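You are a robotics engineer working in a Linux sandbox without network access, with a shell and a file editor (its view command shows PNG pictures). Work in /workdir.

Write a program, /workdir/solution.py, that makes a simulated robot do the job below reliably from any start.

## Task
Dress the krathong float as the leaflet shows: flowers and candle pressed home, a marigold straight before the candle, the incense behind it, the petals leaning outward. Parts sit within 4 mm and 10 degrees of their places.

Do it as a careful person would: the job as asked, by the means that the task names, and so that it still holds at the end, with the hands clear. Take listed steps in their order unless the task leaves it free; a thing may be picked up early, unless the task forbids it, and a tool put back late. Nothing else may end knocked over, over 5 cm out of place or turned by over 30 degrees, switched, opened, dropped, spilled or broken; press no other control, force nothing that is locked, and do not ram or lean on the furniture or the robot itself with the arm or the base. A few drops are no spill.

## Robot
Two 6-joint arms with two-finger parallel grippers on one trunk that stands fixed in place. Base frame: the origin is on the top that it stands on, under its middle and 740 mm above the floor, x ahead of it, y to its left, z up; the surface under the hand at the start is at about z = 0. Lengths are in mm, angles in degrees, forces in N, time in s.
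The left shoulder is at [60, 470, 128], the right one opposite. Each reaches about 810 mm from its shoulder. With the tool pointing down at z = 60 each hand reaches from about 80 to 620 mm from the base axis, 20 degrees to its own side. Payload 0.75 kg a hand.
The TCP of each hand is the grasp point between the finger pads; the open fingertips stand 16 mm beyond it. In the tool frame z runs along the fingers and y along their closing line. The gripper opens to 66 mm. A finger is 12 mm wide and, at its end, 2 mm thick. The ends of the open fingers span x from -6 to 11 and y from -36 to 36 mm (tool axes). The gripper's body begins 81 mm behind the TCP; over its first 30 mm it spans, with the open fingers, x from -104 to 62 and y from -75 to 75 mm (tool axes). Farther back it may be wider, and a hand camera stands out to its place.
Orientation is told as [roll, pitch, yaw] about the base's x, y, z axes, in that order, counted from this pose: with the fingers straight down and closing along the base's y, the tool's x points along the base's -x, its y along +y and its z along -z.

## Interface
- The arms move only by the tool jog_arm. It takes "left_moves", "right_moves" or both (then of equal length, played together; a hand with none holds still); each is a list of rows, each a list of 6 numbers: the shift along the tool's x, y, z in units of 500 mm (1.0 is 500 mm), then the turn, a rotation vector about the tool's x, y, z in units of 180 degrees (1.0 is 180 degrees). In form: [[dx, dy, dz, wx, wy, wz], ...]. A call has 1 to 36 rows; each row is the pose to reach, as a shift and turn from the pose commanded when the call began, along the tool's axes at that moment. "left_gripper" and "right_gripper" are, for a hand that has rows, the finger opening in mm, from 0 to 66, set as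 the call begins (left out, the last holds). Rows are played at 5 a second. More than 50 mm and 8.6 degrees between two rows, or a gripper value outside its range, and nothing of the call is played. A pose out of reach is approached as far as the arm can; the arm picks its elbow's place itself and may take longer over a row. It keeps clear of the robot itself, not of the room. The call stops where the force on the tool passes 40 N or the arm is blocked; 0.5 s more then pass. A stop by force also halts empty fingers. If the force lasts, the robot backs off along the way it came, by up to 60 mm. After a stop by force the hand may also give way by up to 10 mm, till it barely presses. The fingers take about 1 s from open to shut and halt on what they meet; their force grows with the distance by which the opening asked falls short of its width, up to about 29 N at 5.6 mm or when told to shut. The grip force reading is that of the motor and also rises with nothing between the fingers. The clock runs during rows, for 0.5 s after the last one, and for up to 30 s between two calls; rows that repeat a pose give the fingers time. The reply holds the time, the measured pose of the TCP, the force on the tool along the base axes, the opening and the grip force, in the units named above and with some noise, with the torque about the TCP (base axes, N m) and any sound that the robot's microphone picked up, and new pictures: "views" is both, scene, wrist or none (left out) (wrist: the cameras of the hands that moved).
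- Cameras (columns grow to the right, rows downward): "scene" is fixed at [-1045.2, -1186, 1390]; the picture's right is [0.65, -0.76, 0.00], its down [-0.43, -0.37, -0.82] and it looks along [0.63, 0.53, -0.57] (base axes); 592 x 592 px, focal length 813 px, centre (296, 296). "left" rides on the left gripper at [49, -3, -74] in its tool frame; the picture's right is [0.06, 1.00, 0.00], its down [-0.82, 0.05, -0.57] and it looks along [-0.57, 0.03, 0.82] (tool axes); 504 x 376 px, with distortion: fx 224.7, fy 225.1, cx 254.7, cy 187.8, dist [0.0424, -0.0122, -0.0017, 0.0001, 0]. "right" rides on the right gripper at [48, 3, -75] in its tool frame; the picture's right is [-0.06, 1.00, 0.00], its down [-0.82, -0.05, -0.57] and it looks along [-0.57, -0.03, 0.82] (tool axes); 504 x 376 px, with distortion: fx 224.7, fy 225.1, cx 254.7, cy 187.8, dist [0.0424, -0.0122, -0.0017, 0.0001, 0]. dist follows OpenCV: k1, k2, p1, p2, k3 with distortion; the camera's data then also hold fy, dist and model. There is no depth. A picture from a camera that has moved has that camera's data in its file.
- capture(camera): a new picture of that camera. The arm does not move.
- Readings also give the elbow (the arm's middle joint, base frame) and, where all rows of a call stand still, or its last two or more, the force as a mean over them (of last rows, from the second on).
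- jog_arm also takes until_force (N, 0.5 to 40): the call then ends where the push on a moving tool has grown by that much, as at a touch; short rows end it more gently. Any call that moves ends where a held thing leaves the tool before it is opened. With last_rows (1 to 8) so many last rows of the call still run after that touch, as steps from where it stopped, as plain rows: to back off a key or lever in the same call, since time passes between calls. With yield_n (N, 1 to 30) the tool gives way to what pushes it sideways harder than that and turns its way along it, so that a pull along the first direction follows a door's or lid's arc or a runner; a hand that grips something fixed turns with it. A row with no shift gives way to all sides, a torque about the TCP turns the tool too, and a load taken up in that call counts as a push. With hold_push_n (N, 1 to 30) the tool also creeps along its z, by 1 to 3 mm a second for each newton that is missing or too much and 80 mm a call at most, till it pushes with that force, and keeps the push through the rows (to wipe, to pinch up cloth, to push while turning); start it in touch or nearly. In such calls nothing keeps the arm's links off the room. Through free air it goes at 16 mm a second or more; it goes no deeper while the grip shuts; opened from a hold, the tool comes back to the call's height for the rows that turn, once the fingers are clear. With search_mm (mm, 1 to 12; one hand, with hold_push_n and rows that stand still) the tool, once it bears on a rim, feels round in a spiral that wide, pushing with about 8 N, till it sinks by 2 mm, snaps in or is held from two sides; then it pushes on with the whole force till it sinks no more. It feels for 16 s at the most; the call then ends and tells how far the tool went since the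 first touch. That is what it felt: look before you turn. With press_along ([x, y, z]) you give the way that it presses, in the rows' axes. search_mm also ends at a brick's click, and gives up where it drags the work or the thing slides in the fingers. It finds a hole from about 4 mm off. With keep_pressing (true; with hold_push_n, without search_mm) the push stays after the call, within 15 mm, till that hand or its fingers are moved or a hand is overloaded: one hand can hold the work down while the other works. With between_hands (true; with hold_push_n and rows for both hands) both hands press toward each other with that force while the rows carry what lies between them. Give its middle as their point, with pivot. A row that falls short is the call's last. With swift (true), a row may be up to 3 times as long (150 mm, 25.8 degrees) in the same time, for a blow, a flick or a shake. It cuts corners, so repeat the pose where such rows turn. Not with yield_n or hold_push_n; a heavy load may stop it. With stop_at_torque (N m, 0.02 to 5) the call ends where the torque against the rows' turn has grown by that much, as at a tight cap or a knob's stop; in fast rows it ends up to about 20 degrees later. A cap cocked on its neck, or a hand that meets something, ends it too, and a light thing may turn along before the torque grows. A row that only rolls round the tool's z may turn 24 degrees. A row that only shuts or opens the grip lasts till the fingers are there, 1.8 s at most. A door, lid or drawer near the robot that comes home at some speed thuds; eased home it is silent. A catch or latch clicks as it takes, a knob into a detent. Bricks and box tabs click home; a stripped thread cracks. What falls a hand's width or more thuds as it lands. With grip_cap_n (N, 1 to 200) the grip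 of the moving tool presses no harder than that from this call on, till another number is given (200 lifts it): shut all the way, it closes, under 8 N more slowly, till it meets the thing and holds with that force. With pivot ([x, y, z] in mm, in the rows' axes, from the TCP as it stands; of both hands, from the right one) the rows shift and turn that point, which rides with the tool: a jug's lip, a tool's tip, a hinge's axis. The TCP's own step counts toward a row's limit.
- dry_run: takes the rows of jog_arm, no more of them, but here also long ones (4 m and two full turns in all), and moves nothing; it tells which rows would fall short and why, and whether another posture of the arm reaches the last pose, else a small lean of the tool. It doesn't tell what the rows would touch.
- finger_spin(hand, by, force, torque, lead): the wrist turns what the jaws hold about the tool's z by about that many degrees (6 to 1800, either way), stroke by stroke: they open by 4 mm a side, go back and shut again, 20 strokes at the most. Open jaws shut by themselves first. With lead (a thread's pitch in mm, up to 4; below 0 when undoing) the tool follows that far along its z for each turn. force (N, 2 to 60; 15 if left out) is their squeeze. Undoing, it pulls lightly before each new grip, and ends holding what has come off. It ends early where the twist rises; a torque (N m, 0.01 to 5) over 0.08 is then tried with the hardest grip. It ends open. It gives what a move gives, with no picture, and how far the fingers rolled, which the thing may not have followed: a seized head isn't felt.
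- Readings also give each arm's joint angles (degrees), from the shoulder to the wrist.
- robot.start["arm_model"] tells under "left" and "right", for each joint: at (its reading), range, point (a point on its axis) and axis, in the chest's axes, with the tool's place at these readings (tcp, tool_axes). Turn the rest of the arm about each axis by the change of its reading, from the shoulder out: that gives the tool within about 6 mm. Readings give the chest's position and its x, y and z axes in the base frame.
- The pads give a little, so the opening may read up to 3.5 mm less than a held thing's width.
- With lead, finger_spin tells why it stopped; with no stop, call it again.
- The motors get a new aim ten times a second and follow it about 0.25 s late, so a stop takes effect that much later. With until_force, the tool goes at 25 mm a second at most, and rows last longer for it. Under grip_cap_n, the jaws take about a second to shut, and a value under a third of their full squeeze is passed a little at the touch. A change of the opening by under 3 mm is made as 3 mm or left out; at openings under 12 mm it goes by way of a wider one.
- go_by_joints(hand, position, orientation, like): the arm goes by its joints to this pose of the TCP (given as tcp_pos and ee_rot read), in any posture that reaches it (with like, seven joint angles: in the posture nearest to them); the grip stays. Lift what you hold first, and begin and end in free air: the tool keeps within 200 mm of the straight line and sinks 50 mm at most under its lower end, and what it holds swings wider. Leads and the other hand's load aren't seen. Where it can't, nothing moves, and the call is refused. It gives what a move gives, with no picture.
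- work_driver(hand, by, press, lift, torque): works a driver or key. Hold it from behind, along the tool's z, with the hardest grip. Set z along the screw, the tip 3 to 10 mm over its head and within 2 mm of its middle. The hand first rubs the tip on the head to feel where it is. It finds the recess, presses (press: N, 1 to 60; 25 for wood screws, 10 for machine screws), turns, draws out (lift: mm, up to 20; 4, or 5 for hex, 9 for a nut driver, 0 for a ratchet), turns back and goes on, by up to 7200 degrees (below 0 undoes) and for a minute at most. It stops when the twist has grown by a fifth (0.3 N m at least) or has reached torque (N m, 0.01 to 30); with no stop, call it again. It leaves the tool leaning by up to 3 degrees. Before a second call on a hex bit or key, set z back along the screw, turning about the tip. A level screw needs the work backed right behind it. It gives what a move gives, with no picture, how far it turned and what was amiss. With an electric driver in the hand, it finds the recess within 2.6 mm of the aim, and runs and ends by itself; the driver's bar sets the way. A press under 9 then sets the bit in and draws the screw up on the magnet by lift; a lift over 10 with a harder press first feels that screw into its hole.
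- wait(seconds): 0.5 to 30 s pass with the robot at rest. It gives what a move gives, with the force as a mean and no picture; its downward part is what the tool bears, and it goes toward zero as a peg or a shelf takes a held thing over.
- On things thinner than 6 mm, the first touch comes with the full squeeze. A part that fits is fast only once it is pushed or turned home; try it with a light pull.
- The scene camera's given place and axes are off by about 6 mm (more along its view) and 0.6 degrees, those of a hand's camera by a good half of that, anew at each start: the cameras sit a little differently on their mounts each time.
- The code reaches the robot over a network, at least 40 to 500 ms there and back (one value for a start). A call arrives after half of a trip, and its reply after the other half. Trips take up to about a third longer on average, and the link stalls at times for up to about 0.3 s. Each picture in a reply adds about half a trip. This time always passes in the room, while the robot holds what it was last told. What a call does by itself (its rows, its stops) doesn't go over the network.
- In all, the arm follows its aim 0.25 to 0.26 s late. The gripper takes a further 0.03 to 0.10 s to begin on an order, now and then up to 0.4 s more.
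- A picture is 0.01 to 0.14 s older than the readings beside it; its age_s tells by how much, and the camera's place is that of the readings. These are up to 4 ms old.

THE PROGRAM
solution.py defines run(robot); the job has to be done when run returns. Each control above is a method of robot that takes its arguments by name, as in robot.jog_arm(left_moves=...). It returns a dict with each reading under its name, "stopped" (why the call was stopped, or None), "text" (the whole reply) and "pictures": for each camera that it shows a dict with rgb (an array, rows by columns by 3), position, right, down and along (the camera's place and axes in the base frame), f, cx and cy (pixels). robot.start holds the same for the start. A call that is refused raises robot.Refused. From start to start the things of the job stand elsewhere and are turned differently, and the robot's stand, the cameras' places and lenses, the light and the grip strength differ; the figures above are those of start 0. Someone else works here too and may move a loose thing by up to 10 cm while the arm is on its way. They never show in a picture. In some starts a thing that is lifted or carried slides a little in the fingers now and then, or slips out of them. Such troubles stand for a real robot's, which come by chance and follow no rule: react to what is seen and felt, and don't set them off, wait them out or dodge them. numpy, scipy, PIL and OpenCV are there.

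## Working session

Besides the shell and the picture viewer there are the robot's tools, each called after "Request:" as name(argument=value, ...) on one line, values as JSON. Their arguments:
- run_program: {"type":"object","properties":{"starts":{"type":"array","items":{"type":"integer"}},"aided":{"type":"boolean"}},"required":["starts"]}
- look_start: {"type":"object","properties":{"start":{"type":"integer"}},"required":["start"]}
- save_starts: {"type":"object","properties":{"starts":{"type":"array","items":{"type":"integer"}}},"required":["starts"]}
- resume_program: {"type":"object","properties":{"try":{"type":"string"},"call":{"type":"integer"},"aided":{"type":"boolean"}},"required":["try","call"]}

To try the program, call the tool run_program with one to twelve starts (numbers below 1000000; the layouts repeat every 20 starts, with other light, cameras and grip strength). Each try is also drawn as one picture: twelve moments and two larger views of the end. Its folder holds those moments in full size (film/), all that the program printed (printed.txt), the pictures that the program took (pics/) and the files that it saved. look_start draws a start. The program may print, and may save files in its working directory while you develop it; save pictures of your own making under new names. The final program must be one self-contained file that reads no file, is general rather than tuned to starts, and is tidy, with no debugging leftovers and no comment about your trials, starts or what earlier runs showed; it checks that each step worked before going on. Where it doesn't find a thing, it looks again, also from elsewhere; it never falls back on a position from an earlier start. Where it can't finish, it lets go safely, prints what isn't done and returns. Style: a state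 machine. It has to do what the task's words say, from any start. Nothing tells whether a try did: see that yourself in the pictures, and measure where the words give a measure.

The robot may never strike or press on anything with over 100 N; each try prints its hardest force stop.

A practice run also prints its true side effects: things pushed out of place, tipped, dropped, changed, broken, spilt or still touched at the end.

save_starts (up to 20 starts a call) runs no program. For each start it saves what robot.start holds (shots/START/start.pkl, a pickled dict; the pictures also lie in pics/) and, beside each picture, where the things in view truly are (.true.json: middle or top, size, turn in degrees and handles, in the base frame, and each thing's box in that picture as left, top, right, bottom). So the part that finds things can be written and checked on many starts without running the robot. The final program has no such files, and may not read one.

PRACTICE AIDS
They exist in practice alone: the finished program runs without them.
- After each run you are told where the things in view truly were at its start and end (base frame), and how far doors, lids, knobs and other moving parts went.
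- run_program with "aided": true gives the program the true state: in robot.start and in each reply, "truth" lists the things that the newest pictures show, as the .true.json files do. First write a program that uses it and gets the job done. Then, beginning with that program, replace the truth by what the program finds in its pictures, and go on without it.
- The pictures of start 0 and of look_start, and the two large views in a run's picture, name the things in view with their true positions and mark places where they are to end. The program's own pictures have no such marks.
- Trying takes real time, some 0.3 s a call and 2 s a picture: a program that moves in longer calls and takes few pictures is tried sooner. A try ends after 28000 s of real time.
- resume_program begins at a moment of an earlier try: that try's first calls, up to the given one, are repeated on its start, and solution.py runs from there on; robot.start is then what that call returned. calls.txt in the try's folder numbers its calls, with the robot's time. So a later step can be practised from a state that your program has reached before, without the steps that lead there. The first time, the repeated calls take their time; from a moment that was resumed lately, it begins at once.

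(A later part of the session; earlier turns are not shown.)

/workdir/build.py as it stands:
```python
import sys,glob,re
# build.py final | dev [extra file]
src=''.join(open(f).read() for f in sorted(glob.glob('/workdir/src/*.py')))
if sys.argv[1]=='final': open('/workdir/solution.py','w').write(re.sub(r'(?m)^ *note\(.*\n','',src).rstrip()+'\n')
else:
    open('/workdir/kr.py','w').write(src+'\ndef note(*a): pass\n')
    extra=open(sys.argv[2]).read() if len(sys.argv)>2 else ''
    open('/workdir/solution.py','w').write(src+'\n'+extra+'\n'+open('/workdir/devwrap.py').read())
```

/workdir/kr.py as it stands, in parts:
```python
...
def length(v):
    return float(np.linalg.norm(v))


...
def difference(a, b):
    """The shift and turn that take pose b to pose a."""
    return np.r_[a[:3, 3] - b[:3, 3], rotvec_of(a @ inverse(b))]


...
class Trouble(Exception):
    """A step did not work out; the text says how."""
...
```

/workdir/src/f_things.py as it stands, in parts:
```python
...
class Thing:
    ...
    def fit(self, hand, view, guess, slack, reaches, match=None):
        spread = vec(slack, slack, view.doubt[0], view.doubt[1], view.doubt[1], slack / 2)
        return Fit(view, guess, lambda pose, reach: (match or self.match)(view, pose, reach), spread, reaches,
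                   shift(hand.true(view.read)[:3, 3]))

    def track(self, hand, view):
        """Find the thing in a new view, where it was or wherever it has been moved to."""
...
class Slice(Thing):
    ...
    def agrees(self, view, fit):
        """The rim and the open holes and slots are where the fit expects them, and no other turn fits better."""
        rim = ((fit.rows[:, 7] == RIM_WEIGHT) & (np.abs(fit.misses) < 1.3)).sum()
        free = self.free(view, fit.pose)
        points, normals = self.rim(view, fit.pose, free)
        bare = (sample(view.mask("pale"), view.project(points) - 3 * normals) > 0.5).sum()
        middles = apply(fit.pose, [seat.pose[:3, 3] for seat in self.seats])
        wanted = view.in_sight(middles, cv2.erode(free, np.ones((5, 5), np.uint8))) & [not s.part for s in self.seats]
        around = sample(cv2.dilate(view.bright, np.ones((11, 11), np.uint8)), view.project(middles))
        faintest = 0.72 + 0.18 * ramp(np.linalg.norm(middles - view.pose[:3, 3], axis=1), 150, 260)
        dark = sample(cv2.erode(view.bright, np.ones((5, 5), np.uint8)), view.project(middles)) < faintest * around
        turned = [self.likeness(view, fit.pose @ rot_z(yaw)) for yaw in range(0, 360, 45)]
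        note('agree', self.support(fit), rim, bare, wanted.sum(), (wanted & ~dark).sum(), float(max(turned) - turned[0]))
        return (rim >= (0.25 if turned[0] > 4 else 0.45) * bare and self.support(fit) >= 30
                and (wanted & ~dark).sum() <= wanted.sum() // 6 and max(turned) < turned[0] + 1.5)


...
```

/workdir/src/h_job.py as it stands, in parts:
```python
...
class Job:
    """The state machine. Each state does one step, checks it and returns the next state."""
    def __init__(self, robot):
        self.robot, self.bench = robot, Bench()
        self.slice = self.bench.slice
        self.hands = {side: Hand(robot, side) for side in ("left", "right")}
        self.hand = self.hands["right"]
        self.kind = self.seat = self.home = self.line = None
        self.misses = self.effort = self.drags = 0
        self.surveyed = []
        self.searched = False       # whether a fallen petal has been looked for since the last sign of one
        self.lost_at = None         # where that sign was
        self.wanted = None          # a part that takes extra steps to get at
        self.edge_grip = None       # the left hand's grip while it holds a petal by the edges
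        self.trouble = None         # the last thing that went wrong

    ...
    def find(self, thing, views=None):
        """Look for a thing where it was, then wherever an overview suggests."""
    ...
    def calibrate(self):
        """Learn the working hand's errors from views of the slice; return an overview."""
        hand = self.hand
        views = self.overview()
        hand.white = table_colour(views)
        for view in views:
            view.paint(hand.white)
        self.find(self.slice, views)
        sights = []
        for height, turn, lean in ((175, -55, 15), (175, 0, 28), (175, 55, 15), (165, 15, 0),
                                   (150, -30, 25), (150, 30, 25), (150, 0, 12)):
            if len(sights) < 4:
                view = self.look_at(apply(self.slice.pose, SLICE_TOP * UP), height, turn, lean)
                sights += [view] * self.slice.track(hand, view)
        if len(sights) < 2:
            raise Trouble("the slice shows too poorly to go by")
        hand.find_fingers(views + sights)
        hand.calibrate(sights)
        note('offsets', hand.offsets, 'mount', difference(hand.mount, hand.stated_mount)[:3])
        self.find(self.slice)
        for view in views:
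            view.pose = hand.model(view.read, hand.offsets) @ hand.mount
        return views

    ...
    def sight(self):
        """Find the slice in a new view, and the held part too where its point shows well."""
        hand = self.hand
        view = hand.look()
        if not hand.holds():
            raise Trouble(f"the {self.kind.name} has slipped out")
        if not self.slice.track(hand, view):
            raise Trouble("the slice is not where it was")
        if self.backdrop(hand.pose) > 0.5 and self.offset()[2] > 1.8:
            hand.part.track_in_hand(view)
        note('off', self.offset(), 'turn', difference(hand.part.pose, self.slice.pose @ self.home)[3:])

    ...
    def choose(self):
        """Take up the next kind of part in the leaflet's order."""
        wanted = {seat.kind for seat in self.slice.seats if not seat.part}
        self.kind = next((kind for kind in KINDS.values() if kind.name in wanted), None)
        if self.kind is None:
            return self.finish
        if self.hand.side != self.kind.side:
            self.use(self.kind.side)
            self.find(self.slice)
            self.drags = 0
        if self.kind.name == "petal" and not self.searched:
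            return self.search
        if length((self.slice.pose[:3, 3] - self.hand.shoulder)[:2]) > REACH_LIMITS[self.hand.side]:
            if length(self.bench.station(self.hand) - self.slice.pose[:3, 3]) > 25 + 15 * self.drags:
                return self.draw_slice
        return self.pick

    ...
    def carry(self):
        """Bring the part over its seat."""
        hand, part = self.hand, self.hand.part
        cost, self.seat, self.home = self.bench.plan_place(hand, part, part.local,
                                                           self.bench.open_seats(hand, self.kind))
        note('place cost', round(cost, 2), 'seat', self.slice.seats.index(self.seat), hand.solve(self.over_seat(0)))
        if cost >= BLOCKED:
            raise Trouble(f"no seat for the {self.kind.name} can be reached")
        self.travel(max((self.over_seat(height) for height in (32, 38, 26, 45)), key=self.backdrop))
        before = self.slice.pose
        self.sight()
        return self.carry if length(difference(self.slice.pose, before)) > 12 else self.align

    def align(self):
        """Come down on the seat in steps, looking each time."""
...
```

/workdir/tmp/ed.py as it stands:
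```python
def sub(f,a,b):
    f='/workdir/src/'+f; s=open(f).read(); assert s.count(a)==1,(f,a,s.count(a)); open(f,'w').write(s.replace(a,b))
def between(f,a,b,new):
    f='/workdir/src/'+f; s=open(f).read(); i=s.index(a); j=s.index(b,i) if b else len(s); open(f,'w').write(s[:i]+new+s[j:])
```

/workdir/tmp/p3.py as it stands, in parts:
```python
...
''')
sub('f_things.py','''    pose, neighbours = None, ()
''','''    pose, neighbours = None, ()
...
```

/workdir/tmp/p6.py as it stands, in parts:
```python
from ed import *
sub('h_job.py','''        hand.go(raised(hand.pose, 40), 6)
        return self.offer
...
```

```bash
cd /workdir/tmp && python - <<'EOF'
from ed import *
sub('f_things.py','''        """The rim and the open holes and slots are where the fit expects them, and no other turn fits better."""
''','''        """The rim and the open holes and slots are where the fit expects them, and no other turn fits better.

        Seen from close by, parts cover each other, so it takes more to doubt a slice that has stayed in place.
        """
        stayed = self.pose is not None and length(difference(fit.pose, self.pose)) < 8
''')
sub('f_things.py','''max(turned) < turned[0] + 1.5)''','''max(turned) < turned[0] + (3 if stayed else 1.5))''')
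sub('h_job.py','''        self.misses = self.effort = self.drags = 0
''','''        self.misses = self.effort = self.drags = 0
        self.false_alarms = 0       # how often the slice seemed gone, with this part in hand, but was not
''')
sub('h_job.py','''        if not self.slice.track(hand, view):
            raise Trouble("the slice is not where it was")
        if self.backdrop''','''        if not self.slice.track(hand, view) and self.false_alarms < 2:
            raise Trouble("the slice is not where it was")
        if self.backdrop''')
sub('h_job.py','''        self.find(self.slice)
        return self.carry if hand.part else self.choose
''','''        before = self.slice.pose
        self.find(self.slice)
        self.false_alarms = self.false_alarms + 1 if length(difference(self.slice.pose, before)) < 8 else 0
        return self.carry if hand.part else self.choose
''')
sub('h_job.py','''        wanted = {seat.kind for seat in self.slice.seats if not seat.part}
''','''        wanted, self.false_alarms = {seat.kind for seat in self.slice.seats if not seat.part}, 0
''')
EOF
cd /workdir && python build.py dev && cat src/g_plan.py
```

```text
# ---------------------------------------------------------------- keeping clear

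HAND_BOXES = np.array([[[0, 0, -93.5], [31, 78, 18.5]],         # middle and half size of the fingers' rail,
                       [[48, 0, -97.5], [18, 18, 27.5]],        # the camera,
                       [[-59, 0, -127.5], [59, 45, 32.5]],      # the motor
                       [[0, 0, -185.0], [35, 40, 70.0]]])       # and the wrist
HAND_CORNERS = np.vstack([box(*half[:2], -half[2], half[2]) + middle for middle, half in HAND_BOXES])
POLE = np.vstack([ring(52 if height < 150 else 35, height, 20) for height in range(10, 420, 18)])
FOOT = np.vstack([ring(100 if height < 90 else 60, height, 60) for height in (40, 60, 80, 105, 130)])   # of an arm
WIDE = 28.0             # the least opening with which it goes round a part
BLOCKED = 10.0          # the cost of a way from which on it is not taken
RACK_SHIFT = 30.0       # by how much a rack may be drawn out of its place
REACH_LIMITS = {"right": 545.0, "left": 430.0}      # of the slice's middle from the working shoulder


def outside(excess):
    """Distance from a box, given by how far a point exceeds its half sizes."""
    return np.linalg.norm(np.maximum(excess, 0), axis=-1) + np.minimum(excess.max(axis=-1), 0)


def hand_gaps(points, opening):
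    """Distance of points, given in the tool's frame, from the hand."""
    x, y, z = points.T
    back = np.clip(16 - z, 0, 96)
    thick = 1 + 0.16 * back
    finger = np.c_[np.abs(x - 2) - 5.5 - 0.3 * back, np.abs(np.abs(y) - opening / 2 - thick) - thick,
                   np.abs(z + 32) - 48]
    return np.minimum(outside(finger), outside(np.abs(points - HAND_BOXES[:, :1]) - HAND_BOXES[:, 1:]).min(axis=0))


def forearm_gap(hand, pose):
    """The room between the robot's pole and an arm that reaches past it."""
    arm = (pose[:3, 3] - HAND * pose[:3, 2] - hand.shoulder)[:2]
    return length(hand.shoulder[:2] + arm * np.clip(-hand.shoulder[:2] @ arm / (arm @ arm), 0, 1)) - 68


class Obstacles:
    """Groups of points that a hand has to keep clear of; the room behind them counts less."""

    def __init__(self, groups, backdrop):
        groups = groups + [backdrop]
        self.points, self.count = np.vstack(groups), len(groups)
        self.group = np.repeat(np.arange(len(groups)), [len(group) for group in groups])

    def gaps(self, pose, opening, part=None):
        """The gap to each group and to the table, of the hand and of a part that it holds."""
        local = apply(inverse(pose), self.points)
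        near = np.linalg.norm(local - vec(-10, 0, -60), axis=1) < 230
        found = hand_gaps(local[near], opening)
        lowest = np.vstack([HAND_CORNERS, box(5.5, opening / 2 + 2, 16, 16) + vec(2, 0, 0)])
        if part:
            low, high = np.minimum(part.kind.body.min(axis=0), 0), part.kind.body.max(axis=0)
            around = apply(inverse(part.local), local[near])
            found = np.minimum(found, outside(np.abs(around - (low + high) / 2) - (high - low) / 2))
            lowest = np.vstack([lowest, part.local[:3, 3]])
        gaps = np.full(self.count, 99.0)
        np.minimum.at(gaps, self.group[near], found)
        gaps[-1] = 5 + gaps[-1] / 4
        return np.r_[gaps, apply(pose, lowest)[:, 2].min()]

    def hidden(self, eye, point):
        """From 0 to 1, how nearly something stands in the line of sight to a point on the slice."""
        offsets = self.points[self.points[:, 2] > SLICE_TOP + 2] - point
        way = unit(eye - point)
        along = np.clip(offsets @ way, 0, length(eye - point))
        return float(ramp(np.linalg.norm(offsets - along[:, None] * way, axis=1).min(), 7, 3))

    def cost(self, hand, poses, opening):
        """How cramped and awkward a straight way through these poses is."""
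        reads = [hand.reading_for(pose) for pose in poses]
        joints = np.array([hand.solve(read) for read in reads])
        margin = min((joints - JOINT_LOW).min(), (JOINT_HIGH - joints).min(), joints[:, 4].min() - 12)
        if margin < 2:
            return 99.0 - margin
        gaps = np.min([np.r_[self.gaps(pose, opening), forearm_gap(hand, pose)] for pose in poses], axis=0)
        foot = hand_gaps(apply(inverse(reads[0]), FOOT + hand.shoulder * vec(1, 1, 0)), opening).min()
        return float((np.maximum(1 - gaps / 10, 0) ** 2).sum() + 5 * np.maximum(-gaps, 0).sum()
                     + 2.0 * ramp(foot, 35, 17) ** 2 + BLOCKED * (foot < 17)
                     + 0.3 * ramp(margin, 20, 0) ** 2 + 0.4 * ramp(joints[:, 4].min(), 45, 10) ** 2
                     + 2.0 * ramp(joints[:, 2].min(), 55, 24) ** 2 + 0.1 * (np.abs(joints[:, 3]).max() / 90) ** 2)


def within_reach(hand, pose):
    """The pose, leant outward and drawn toward the shoulder as far as wrist and elbow need."""
    inward = unit((hand.shoulder - pose[:3, 3]) * vec(1, 1, 0))
    for _ in range(100):
        joints = hand.solve(pose)
        if joints[4] > JOINT_HIGH[4] - 3:
            pose = nudge(pose, np.r_[0, 0, 0, 2 * np.cross(UP, inward)])
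        elif joints[2] < JOINT_LOW[2] + 4:
            pose = shift(8 * inward) @ pose
        else:
            break
    return pose


def route(hand, goal, obstacles):
    """Read poses to a true one: up, across and down, by the lowest way that is clear."""
    start, goal, opening = hand.read, hand.reading_for(goal), max(hand.width, 20)
    best = (-np.inf, None)
    for rise in (0, 15, 30, 50, 75, 100, 140, 190):
        height = max(start[2, 3], goal[2, 3]) + rise
        first, last = (within_reach(hand, raised(pose, height - pose[2, 3])) for pose in (start, goal))
        back = unit(np.cross(UP, last[:3, 3] - first[:3, 3]))
        for detour in (0, 60, -60):
            middle = hand.straight(first, last, 30)
            middle = [within_reach(hand, shift(back * detour * np.sin(np.pi * (k + 1) / len(middle))) @ pose)
                      for k, pose in enumerate(middle)]
            if min(hand.margin(pose) for pose in middle) < 0:
                continue
            gap = min(obstacles.gaps(hand.true(pose), opening, hand.part)[:-2].min() for pose in middle)
            merit = min(gap, 18) - rise / 100 - abs(detour) / 20
            if merit > best[0]:
                best = (merit, hand.straight(start, first, 25) + middle + hand.straight(last, goal, 25) + [goal])
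            if gap >= 18:
                return best[1]
    if best[0] < 0:
        raise Trouble(f"there is no clear way for the {hand.side} hand")
    return best[1]


def viewpoint(hand, target, height, turn, lean, obstacles):
    """A clear pose from which the hand's camera sees a point between and below the fingers."""
    options = []
    for rise, share in ((0, 1), (0, 0.7), (0, 0.4), (0, 0), (35, 1), (35, 0), (70, 0)):
        yaw = heading(target - hand.shoulder) + turn * share
        for slant in range(lean, 50, 5):
            pose = hand_pose(vec(0, 0, height + rise), yaw, slant)
            eye = (pose @ hand.mount)[:3, 3]
            seen = eye + rot_z(yaw)[:3, 0] * (eye[2] - target[2]) * np.tan(np.radians(slant + 18))
            pose = shift((target - seen) * vec(1, 1, 0)) @ pose
            if hand.solve(pose)[2] > JOINT_LOW[2] + 10:
                break
        pose = within_reach(hand, pose)
        gap = obstacles.gaps(pose, hand.width, hand.part)[:-2].min()
        options.append((min(gap, forearm_gap(hand, pose), hand.margin(pose) * 4, 14), pose))
    return max(options, key=lambda option: option[0])[1]


class Bench:
    """What is known of the things on the table, and the plans that follow from it."""

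    def __init__(self):
        self.slice, self.racks = Slice(), make_racks()
        self.parts = [part for rack in self.racks for part in rack.parts]
        for rack in self.racks:
            rack.neighbours = [other for other in self.racks if other is not rack]

    def obstacles(self, without=()):
        groups, backdrop = [POLE], [np.zeros((0, 3))]
        for thing in (self.slice, *self.racks):
            if thing.pose is not None:
                points = apply(thing.pose, thing.surface)
                foot = max(points[:, 0].max() + 12, 470)
                backdrop.append(np.array([[foot + 0.4 * z, thing.pose[1, 3] + y, z]
                                          for y in range(-160, 161, 20) for z in range(10, 280, 20)]))
                groups += [points] * (thing not in without)
        groups += [apply(part.pose, part.kind.body[::1 + len(part.kind.body) // 100]) for part in self.parts
                   if part not in without and isinstance(part.holder, Thing) and part.holder.pose is not None]
        return Obstacles(groups, np.vstack(backdrop))

    def open_seats(self, hand, kind):
        """The empty seats for a kind of part, in the order in which they are best filled.

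        Petal slots that the other hand can reach are left to the last, since it sets the petals that have fallen.
        """
        seats = [seat for seat in self.slice.seats if seat.kind == kind.name]
        shoulder = hand.shoulder * vec(1, -1 if kind.name == "petal" else 1, 1)
        far_first = sorted(seats, key=lambda seat: -length((self.slice.pose @ seat.pose)[:3, 3] - shoulder))
        if kind.name == "incense" and len(seats) == 3:
            far_first = seats if far_first.index(seats[0]) < far_first.index(seats[2]) else seats[::-1]
        return [seat for seat in far_first if not seat.part]

    def plan_place(self, hand, part, local, seats):
        """The cost, the seat and the part's pose in the slice that suit a part held like this."""
        kind, obstacles, options = part.kind, self.obstacles([part]), []
        for rank, seat in enumerate(seats):
            for yaw in [0] if kind.name == "petal" else range(0, 360, 8):
                home = seat.home @ rot_z(yaw)
                pose = self.slice.pose @ home @ inverse(local)
                cost = obstacles.cost(hand, [pose, raised(pose, kind.depth + 30)], kind.opening)
                cost += 2 * obstacles.hidden((raised(pose, kind.depth + 3) @ hand.mount)[:3, 3],
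                                             (self.slice.pose @ seat.pose)[:3, 3])
                cost += 0.3 * sum(length(difference(home, other)) < 19 for other in part.missed)
                options.append((cost + 1.5 * rank, seat, home))
            if min(option[0] for option in options) < 1.5 * (rank + 1):
                break
        return min(options, key=lambda option: option[0])

    def plan_pick(self, hand, parts):
        """The cost, the part and the tool's pose on it that are easiest both to take and to set."""
        options, placing, seats = [], {}, self.open_seats(hand, parts[0].kind)
        for part in parts:
            obstacles = self.obstacles([part])
            for toll, grip in part.kind.grips:
                pose, slant = part.pose @ grip, tuple(np.round(grip[2, :3], 2))
                cost = obstacles.cost(hand, [pose, part.backed(pose, 25), part.hover(grip)],
                                      max(part.kind.opening, WIDE))
                if cost < BLOCKED and slant not in placing:
                    placing[slant] = self.plan_place(hand, part, inverse(grip), seats)[0]
                toll += 3 * part.doubts + sum(length(difference(grip, other)) < 20 for other in part.tried) / 2
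                options.append((toll + cost + placing.get(slant, 0), part, grip))
        return min(options, key=lambda option: option[0])

    def plan_edge_grip(self, hand, petal):
        """The cost, a level frame on a lying petal, and the tool's pose in it with the fingertips at its edges."""
        blade, obstacles = petal.pose @ BLADE, self.obstacles([petal, petal.rack])
        frame = shift(apply(blade, 10 * UP)[:2].tolist() + [petal.holder.top]) @ rot_z(heading(blade[:, 2]))
        grips = [hand_pose(np.zeros(3), yaw) @ shift(-2, 0, -13.7) for yaw in (0, 180)]
        return min(((obstacles.cost(hand, [raised(frame @ grip, 4), raised(frame @ grip, 70)], 66), frame, grip)
                    for grip in grips), key=lambda option: option[0])

    def plan_rest(self, hand):
        """The tool's pose in which the held part lies lowest on a clear spot of the table."""
        part, obstacles, options = hand.part, self.obstacles(), []
        points = apply(part.local, np.vstack([part.kind.body, part.kind.stem]))
        for x in range(180, 441, 65):
            for y in np.sign(hand.shoulder[1]) * np.arange(0, 481, 80):
                for lean, roll in ((0, 0), (35, 0), (-35, 0), (0, 45), (0, -45)):
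                    pose = hand_pose(vec(x, y, 0), heading(vec(x, y, 0) - hand.shoulder), lean) @ rot_x(roll)
                    pose = raised(pose, 2 - apply(pose, points)[:, 2].min())
                    cramped = ramp(obstacles.gaps(pose, 66, part)[:-1].min(), 60, 0)
                    options.append((obstacles.cost(hand, [pose, raised(pose, 40)], 66) + 3 * cramped
                                    + apply(pose, points)[:, 2].mean() / 20, pose))
        return min(options, key=lambda option: option[0])[1]

    def plan_push(self, hand, part):
        """The cost and the tool's pose on a part for pressing on its top with the fingertips."""
        obstacles, options = self.obstacles([part]), []
        for yaw in range(0, 360, 20):
            for lean in (0, 15, 30):
                grip = hand_pose(part.kind.body[:, 2].max() * UP, yaw, lean) @ shift(-FINGERTIPS)
                pose = part.pose @ grip
                options.append((obstacles.cost(hand, [pose, raised(pose, 25)], 4) + lean / 50, grip))
        return min(options, key=lambda option: option[0])

    def rack_gap(self, places):
        """The room between the slice, at each of these places, and the nearest rack."""
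        return np.min([outside(np.abs(apply(inverse(rack.pose), places)[..., :2]) - rack.half)
                       for rack in self.racks], axis=0) - SLICE_RADIUS

    def station(self, hand):
        """A place within easy reach of the hand to which the slice can be drawn in a straight line."""
        here = self.slice.pose[:3, 3]
        places = np.array([[x, y, 0.0] for x in range(150, 400, 5) for y in range(-100, 300, 5)])
        ways = self.rack_gap(here + (places - here) * np.linspace(0.15, 1, 12)[:, None, None])
        reach = np.linalg.norm((places - hand.shoulder)[:, :2], axis=1) - REACH_LIMITS[hand.side]
        cost = (np.maximum(reach + 30, 0) + 2 * np.maximum(reach - 40, 0)
                + 2 * np.maximum(245 - np.linalg.norm(places, axis=1), 0)
                + 0.7 * np.maximum(45 - ways[-1], 0) + 20 * np.maximum(min(22, self.rack_gap(here)) - ways.min(0), 0)
                + 0.05 * np.linalg.norm(places - here, axis=1))
        return places[cost.argmin()]

    def clear_of_shoulder(self, hand, part):
        """A short way for a rack that takes this part of it away from the hand's shoulder."""
        def merit(way):
            gap = outside(np.abs(apply(inverse(part.rack.pose), self.slice.pose[:3, 3] - way)[:2]) - part.rack.half)
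            return length((part.pose[:3, 3] + way - hand.shoulder)[:2]) + 2 * min(gap - SLICE_RADIUS - 20, 0)
        return max(ring(RACK_SHIFT, 0, 24), key=merit)

    def plan_drag(self, hand, thing, way):
        """The cost and the tool's pose on a thing for drawing it along a way with the fingertips."""
        obstacles, options = self.obstacles([thing]), []
        still = self.obstacles([thing] + [part for part in self.parts if part.holder is thing])
        for spot in thing.handles:
            trailing = 0.5 - 0.5 * unit(way) @ unit(thing.pose[:3, :3] @ spot * vec(1, 1, 0))
            for yaw in range(0, 360, 30):
                for lean in (0, 18, 36):
                    grip = hand_pose(spot, yaw, lean) @ shift(-2, 0, -16)
                    grip = raised(grip, 5.5 * np.sin(np.radians(lean)))
                    pose = thing.pose @ grip
                    cost = obstacles.cost(hand, [pose, raised(pose, 40)], 12)
                    if cost < BLOCKED:
                        cost += still.cost(hand, [shift(way * t) @ pose for t in (0.5, 1.15)], 12)
                    options.append((cost + 2 * trailing + lean / 100, grip))
        return min(options, key=lambda option: option[0])
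```

```bash
cd /workdir/tmp && python - <<'EOF'
from ed import *
sub('h_job.py','''        self.false_alarms = 0       # how often the slice seemed gone, with this part in hand, but was not
''','''        self.alarms = 0             # how often the slice has seemed gone, for this part, without having moved
''')
sub('h_job.py','''        """Find the slice in a new view, and the held part too where its point shows well."""
''','''        """Find the slice in a new view, and the held part too where its point shows well.

        After two false alarms, a view that shows the slice too poorly is passed over.
        """
''')
sub('h_job.py','''        if not self.slice.track(hand, view) and self.false_alarms < 2:
            raise Trouble("the slice is not where it was")
''','''        if not self.slice.track(hand, view) and self.alarms < 2:
            self.alarms += 1
            raise Trouble("the slice is not where it was")
''')
sub('h_job.py','''        self.false_alarms = self.false_alarms + 1 if length(difference(self.slice.pose, before)) < 8 else 0
''','''        if length(difference(self.slice.pose, before)) > 8:
            self.alarms = 0
''')
sub('h_job.py','''        wanted, self.false_alarms = {seat.kind for seat in self.slice.seats if not seat.part}, 0
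''','''        self.alarms = 0
        wanted = {seat.kind for seat in self.slice.seats if not seat.part}
''')
EOF
cd /workdir && python build.py dev
```

```text
(no output)
```

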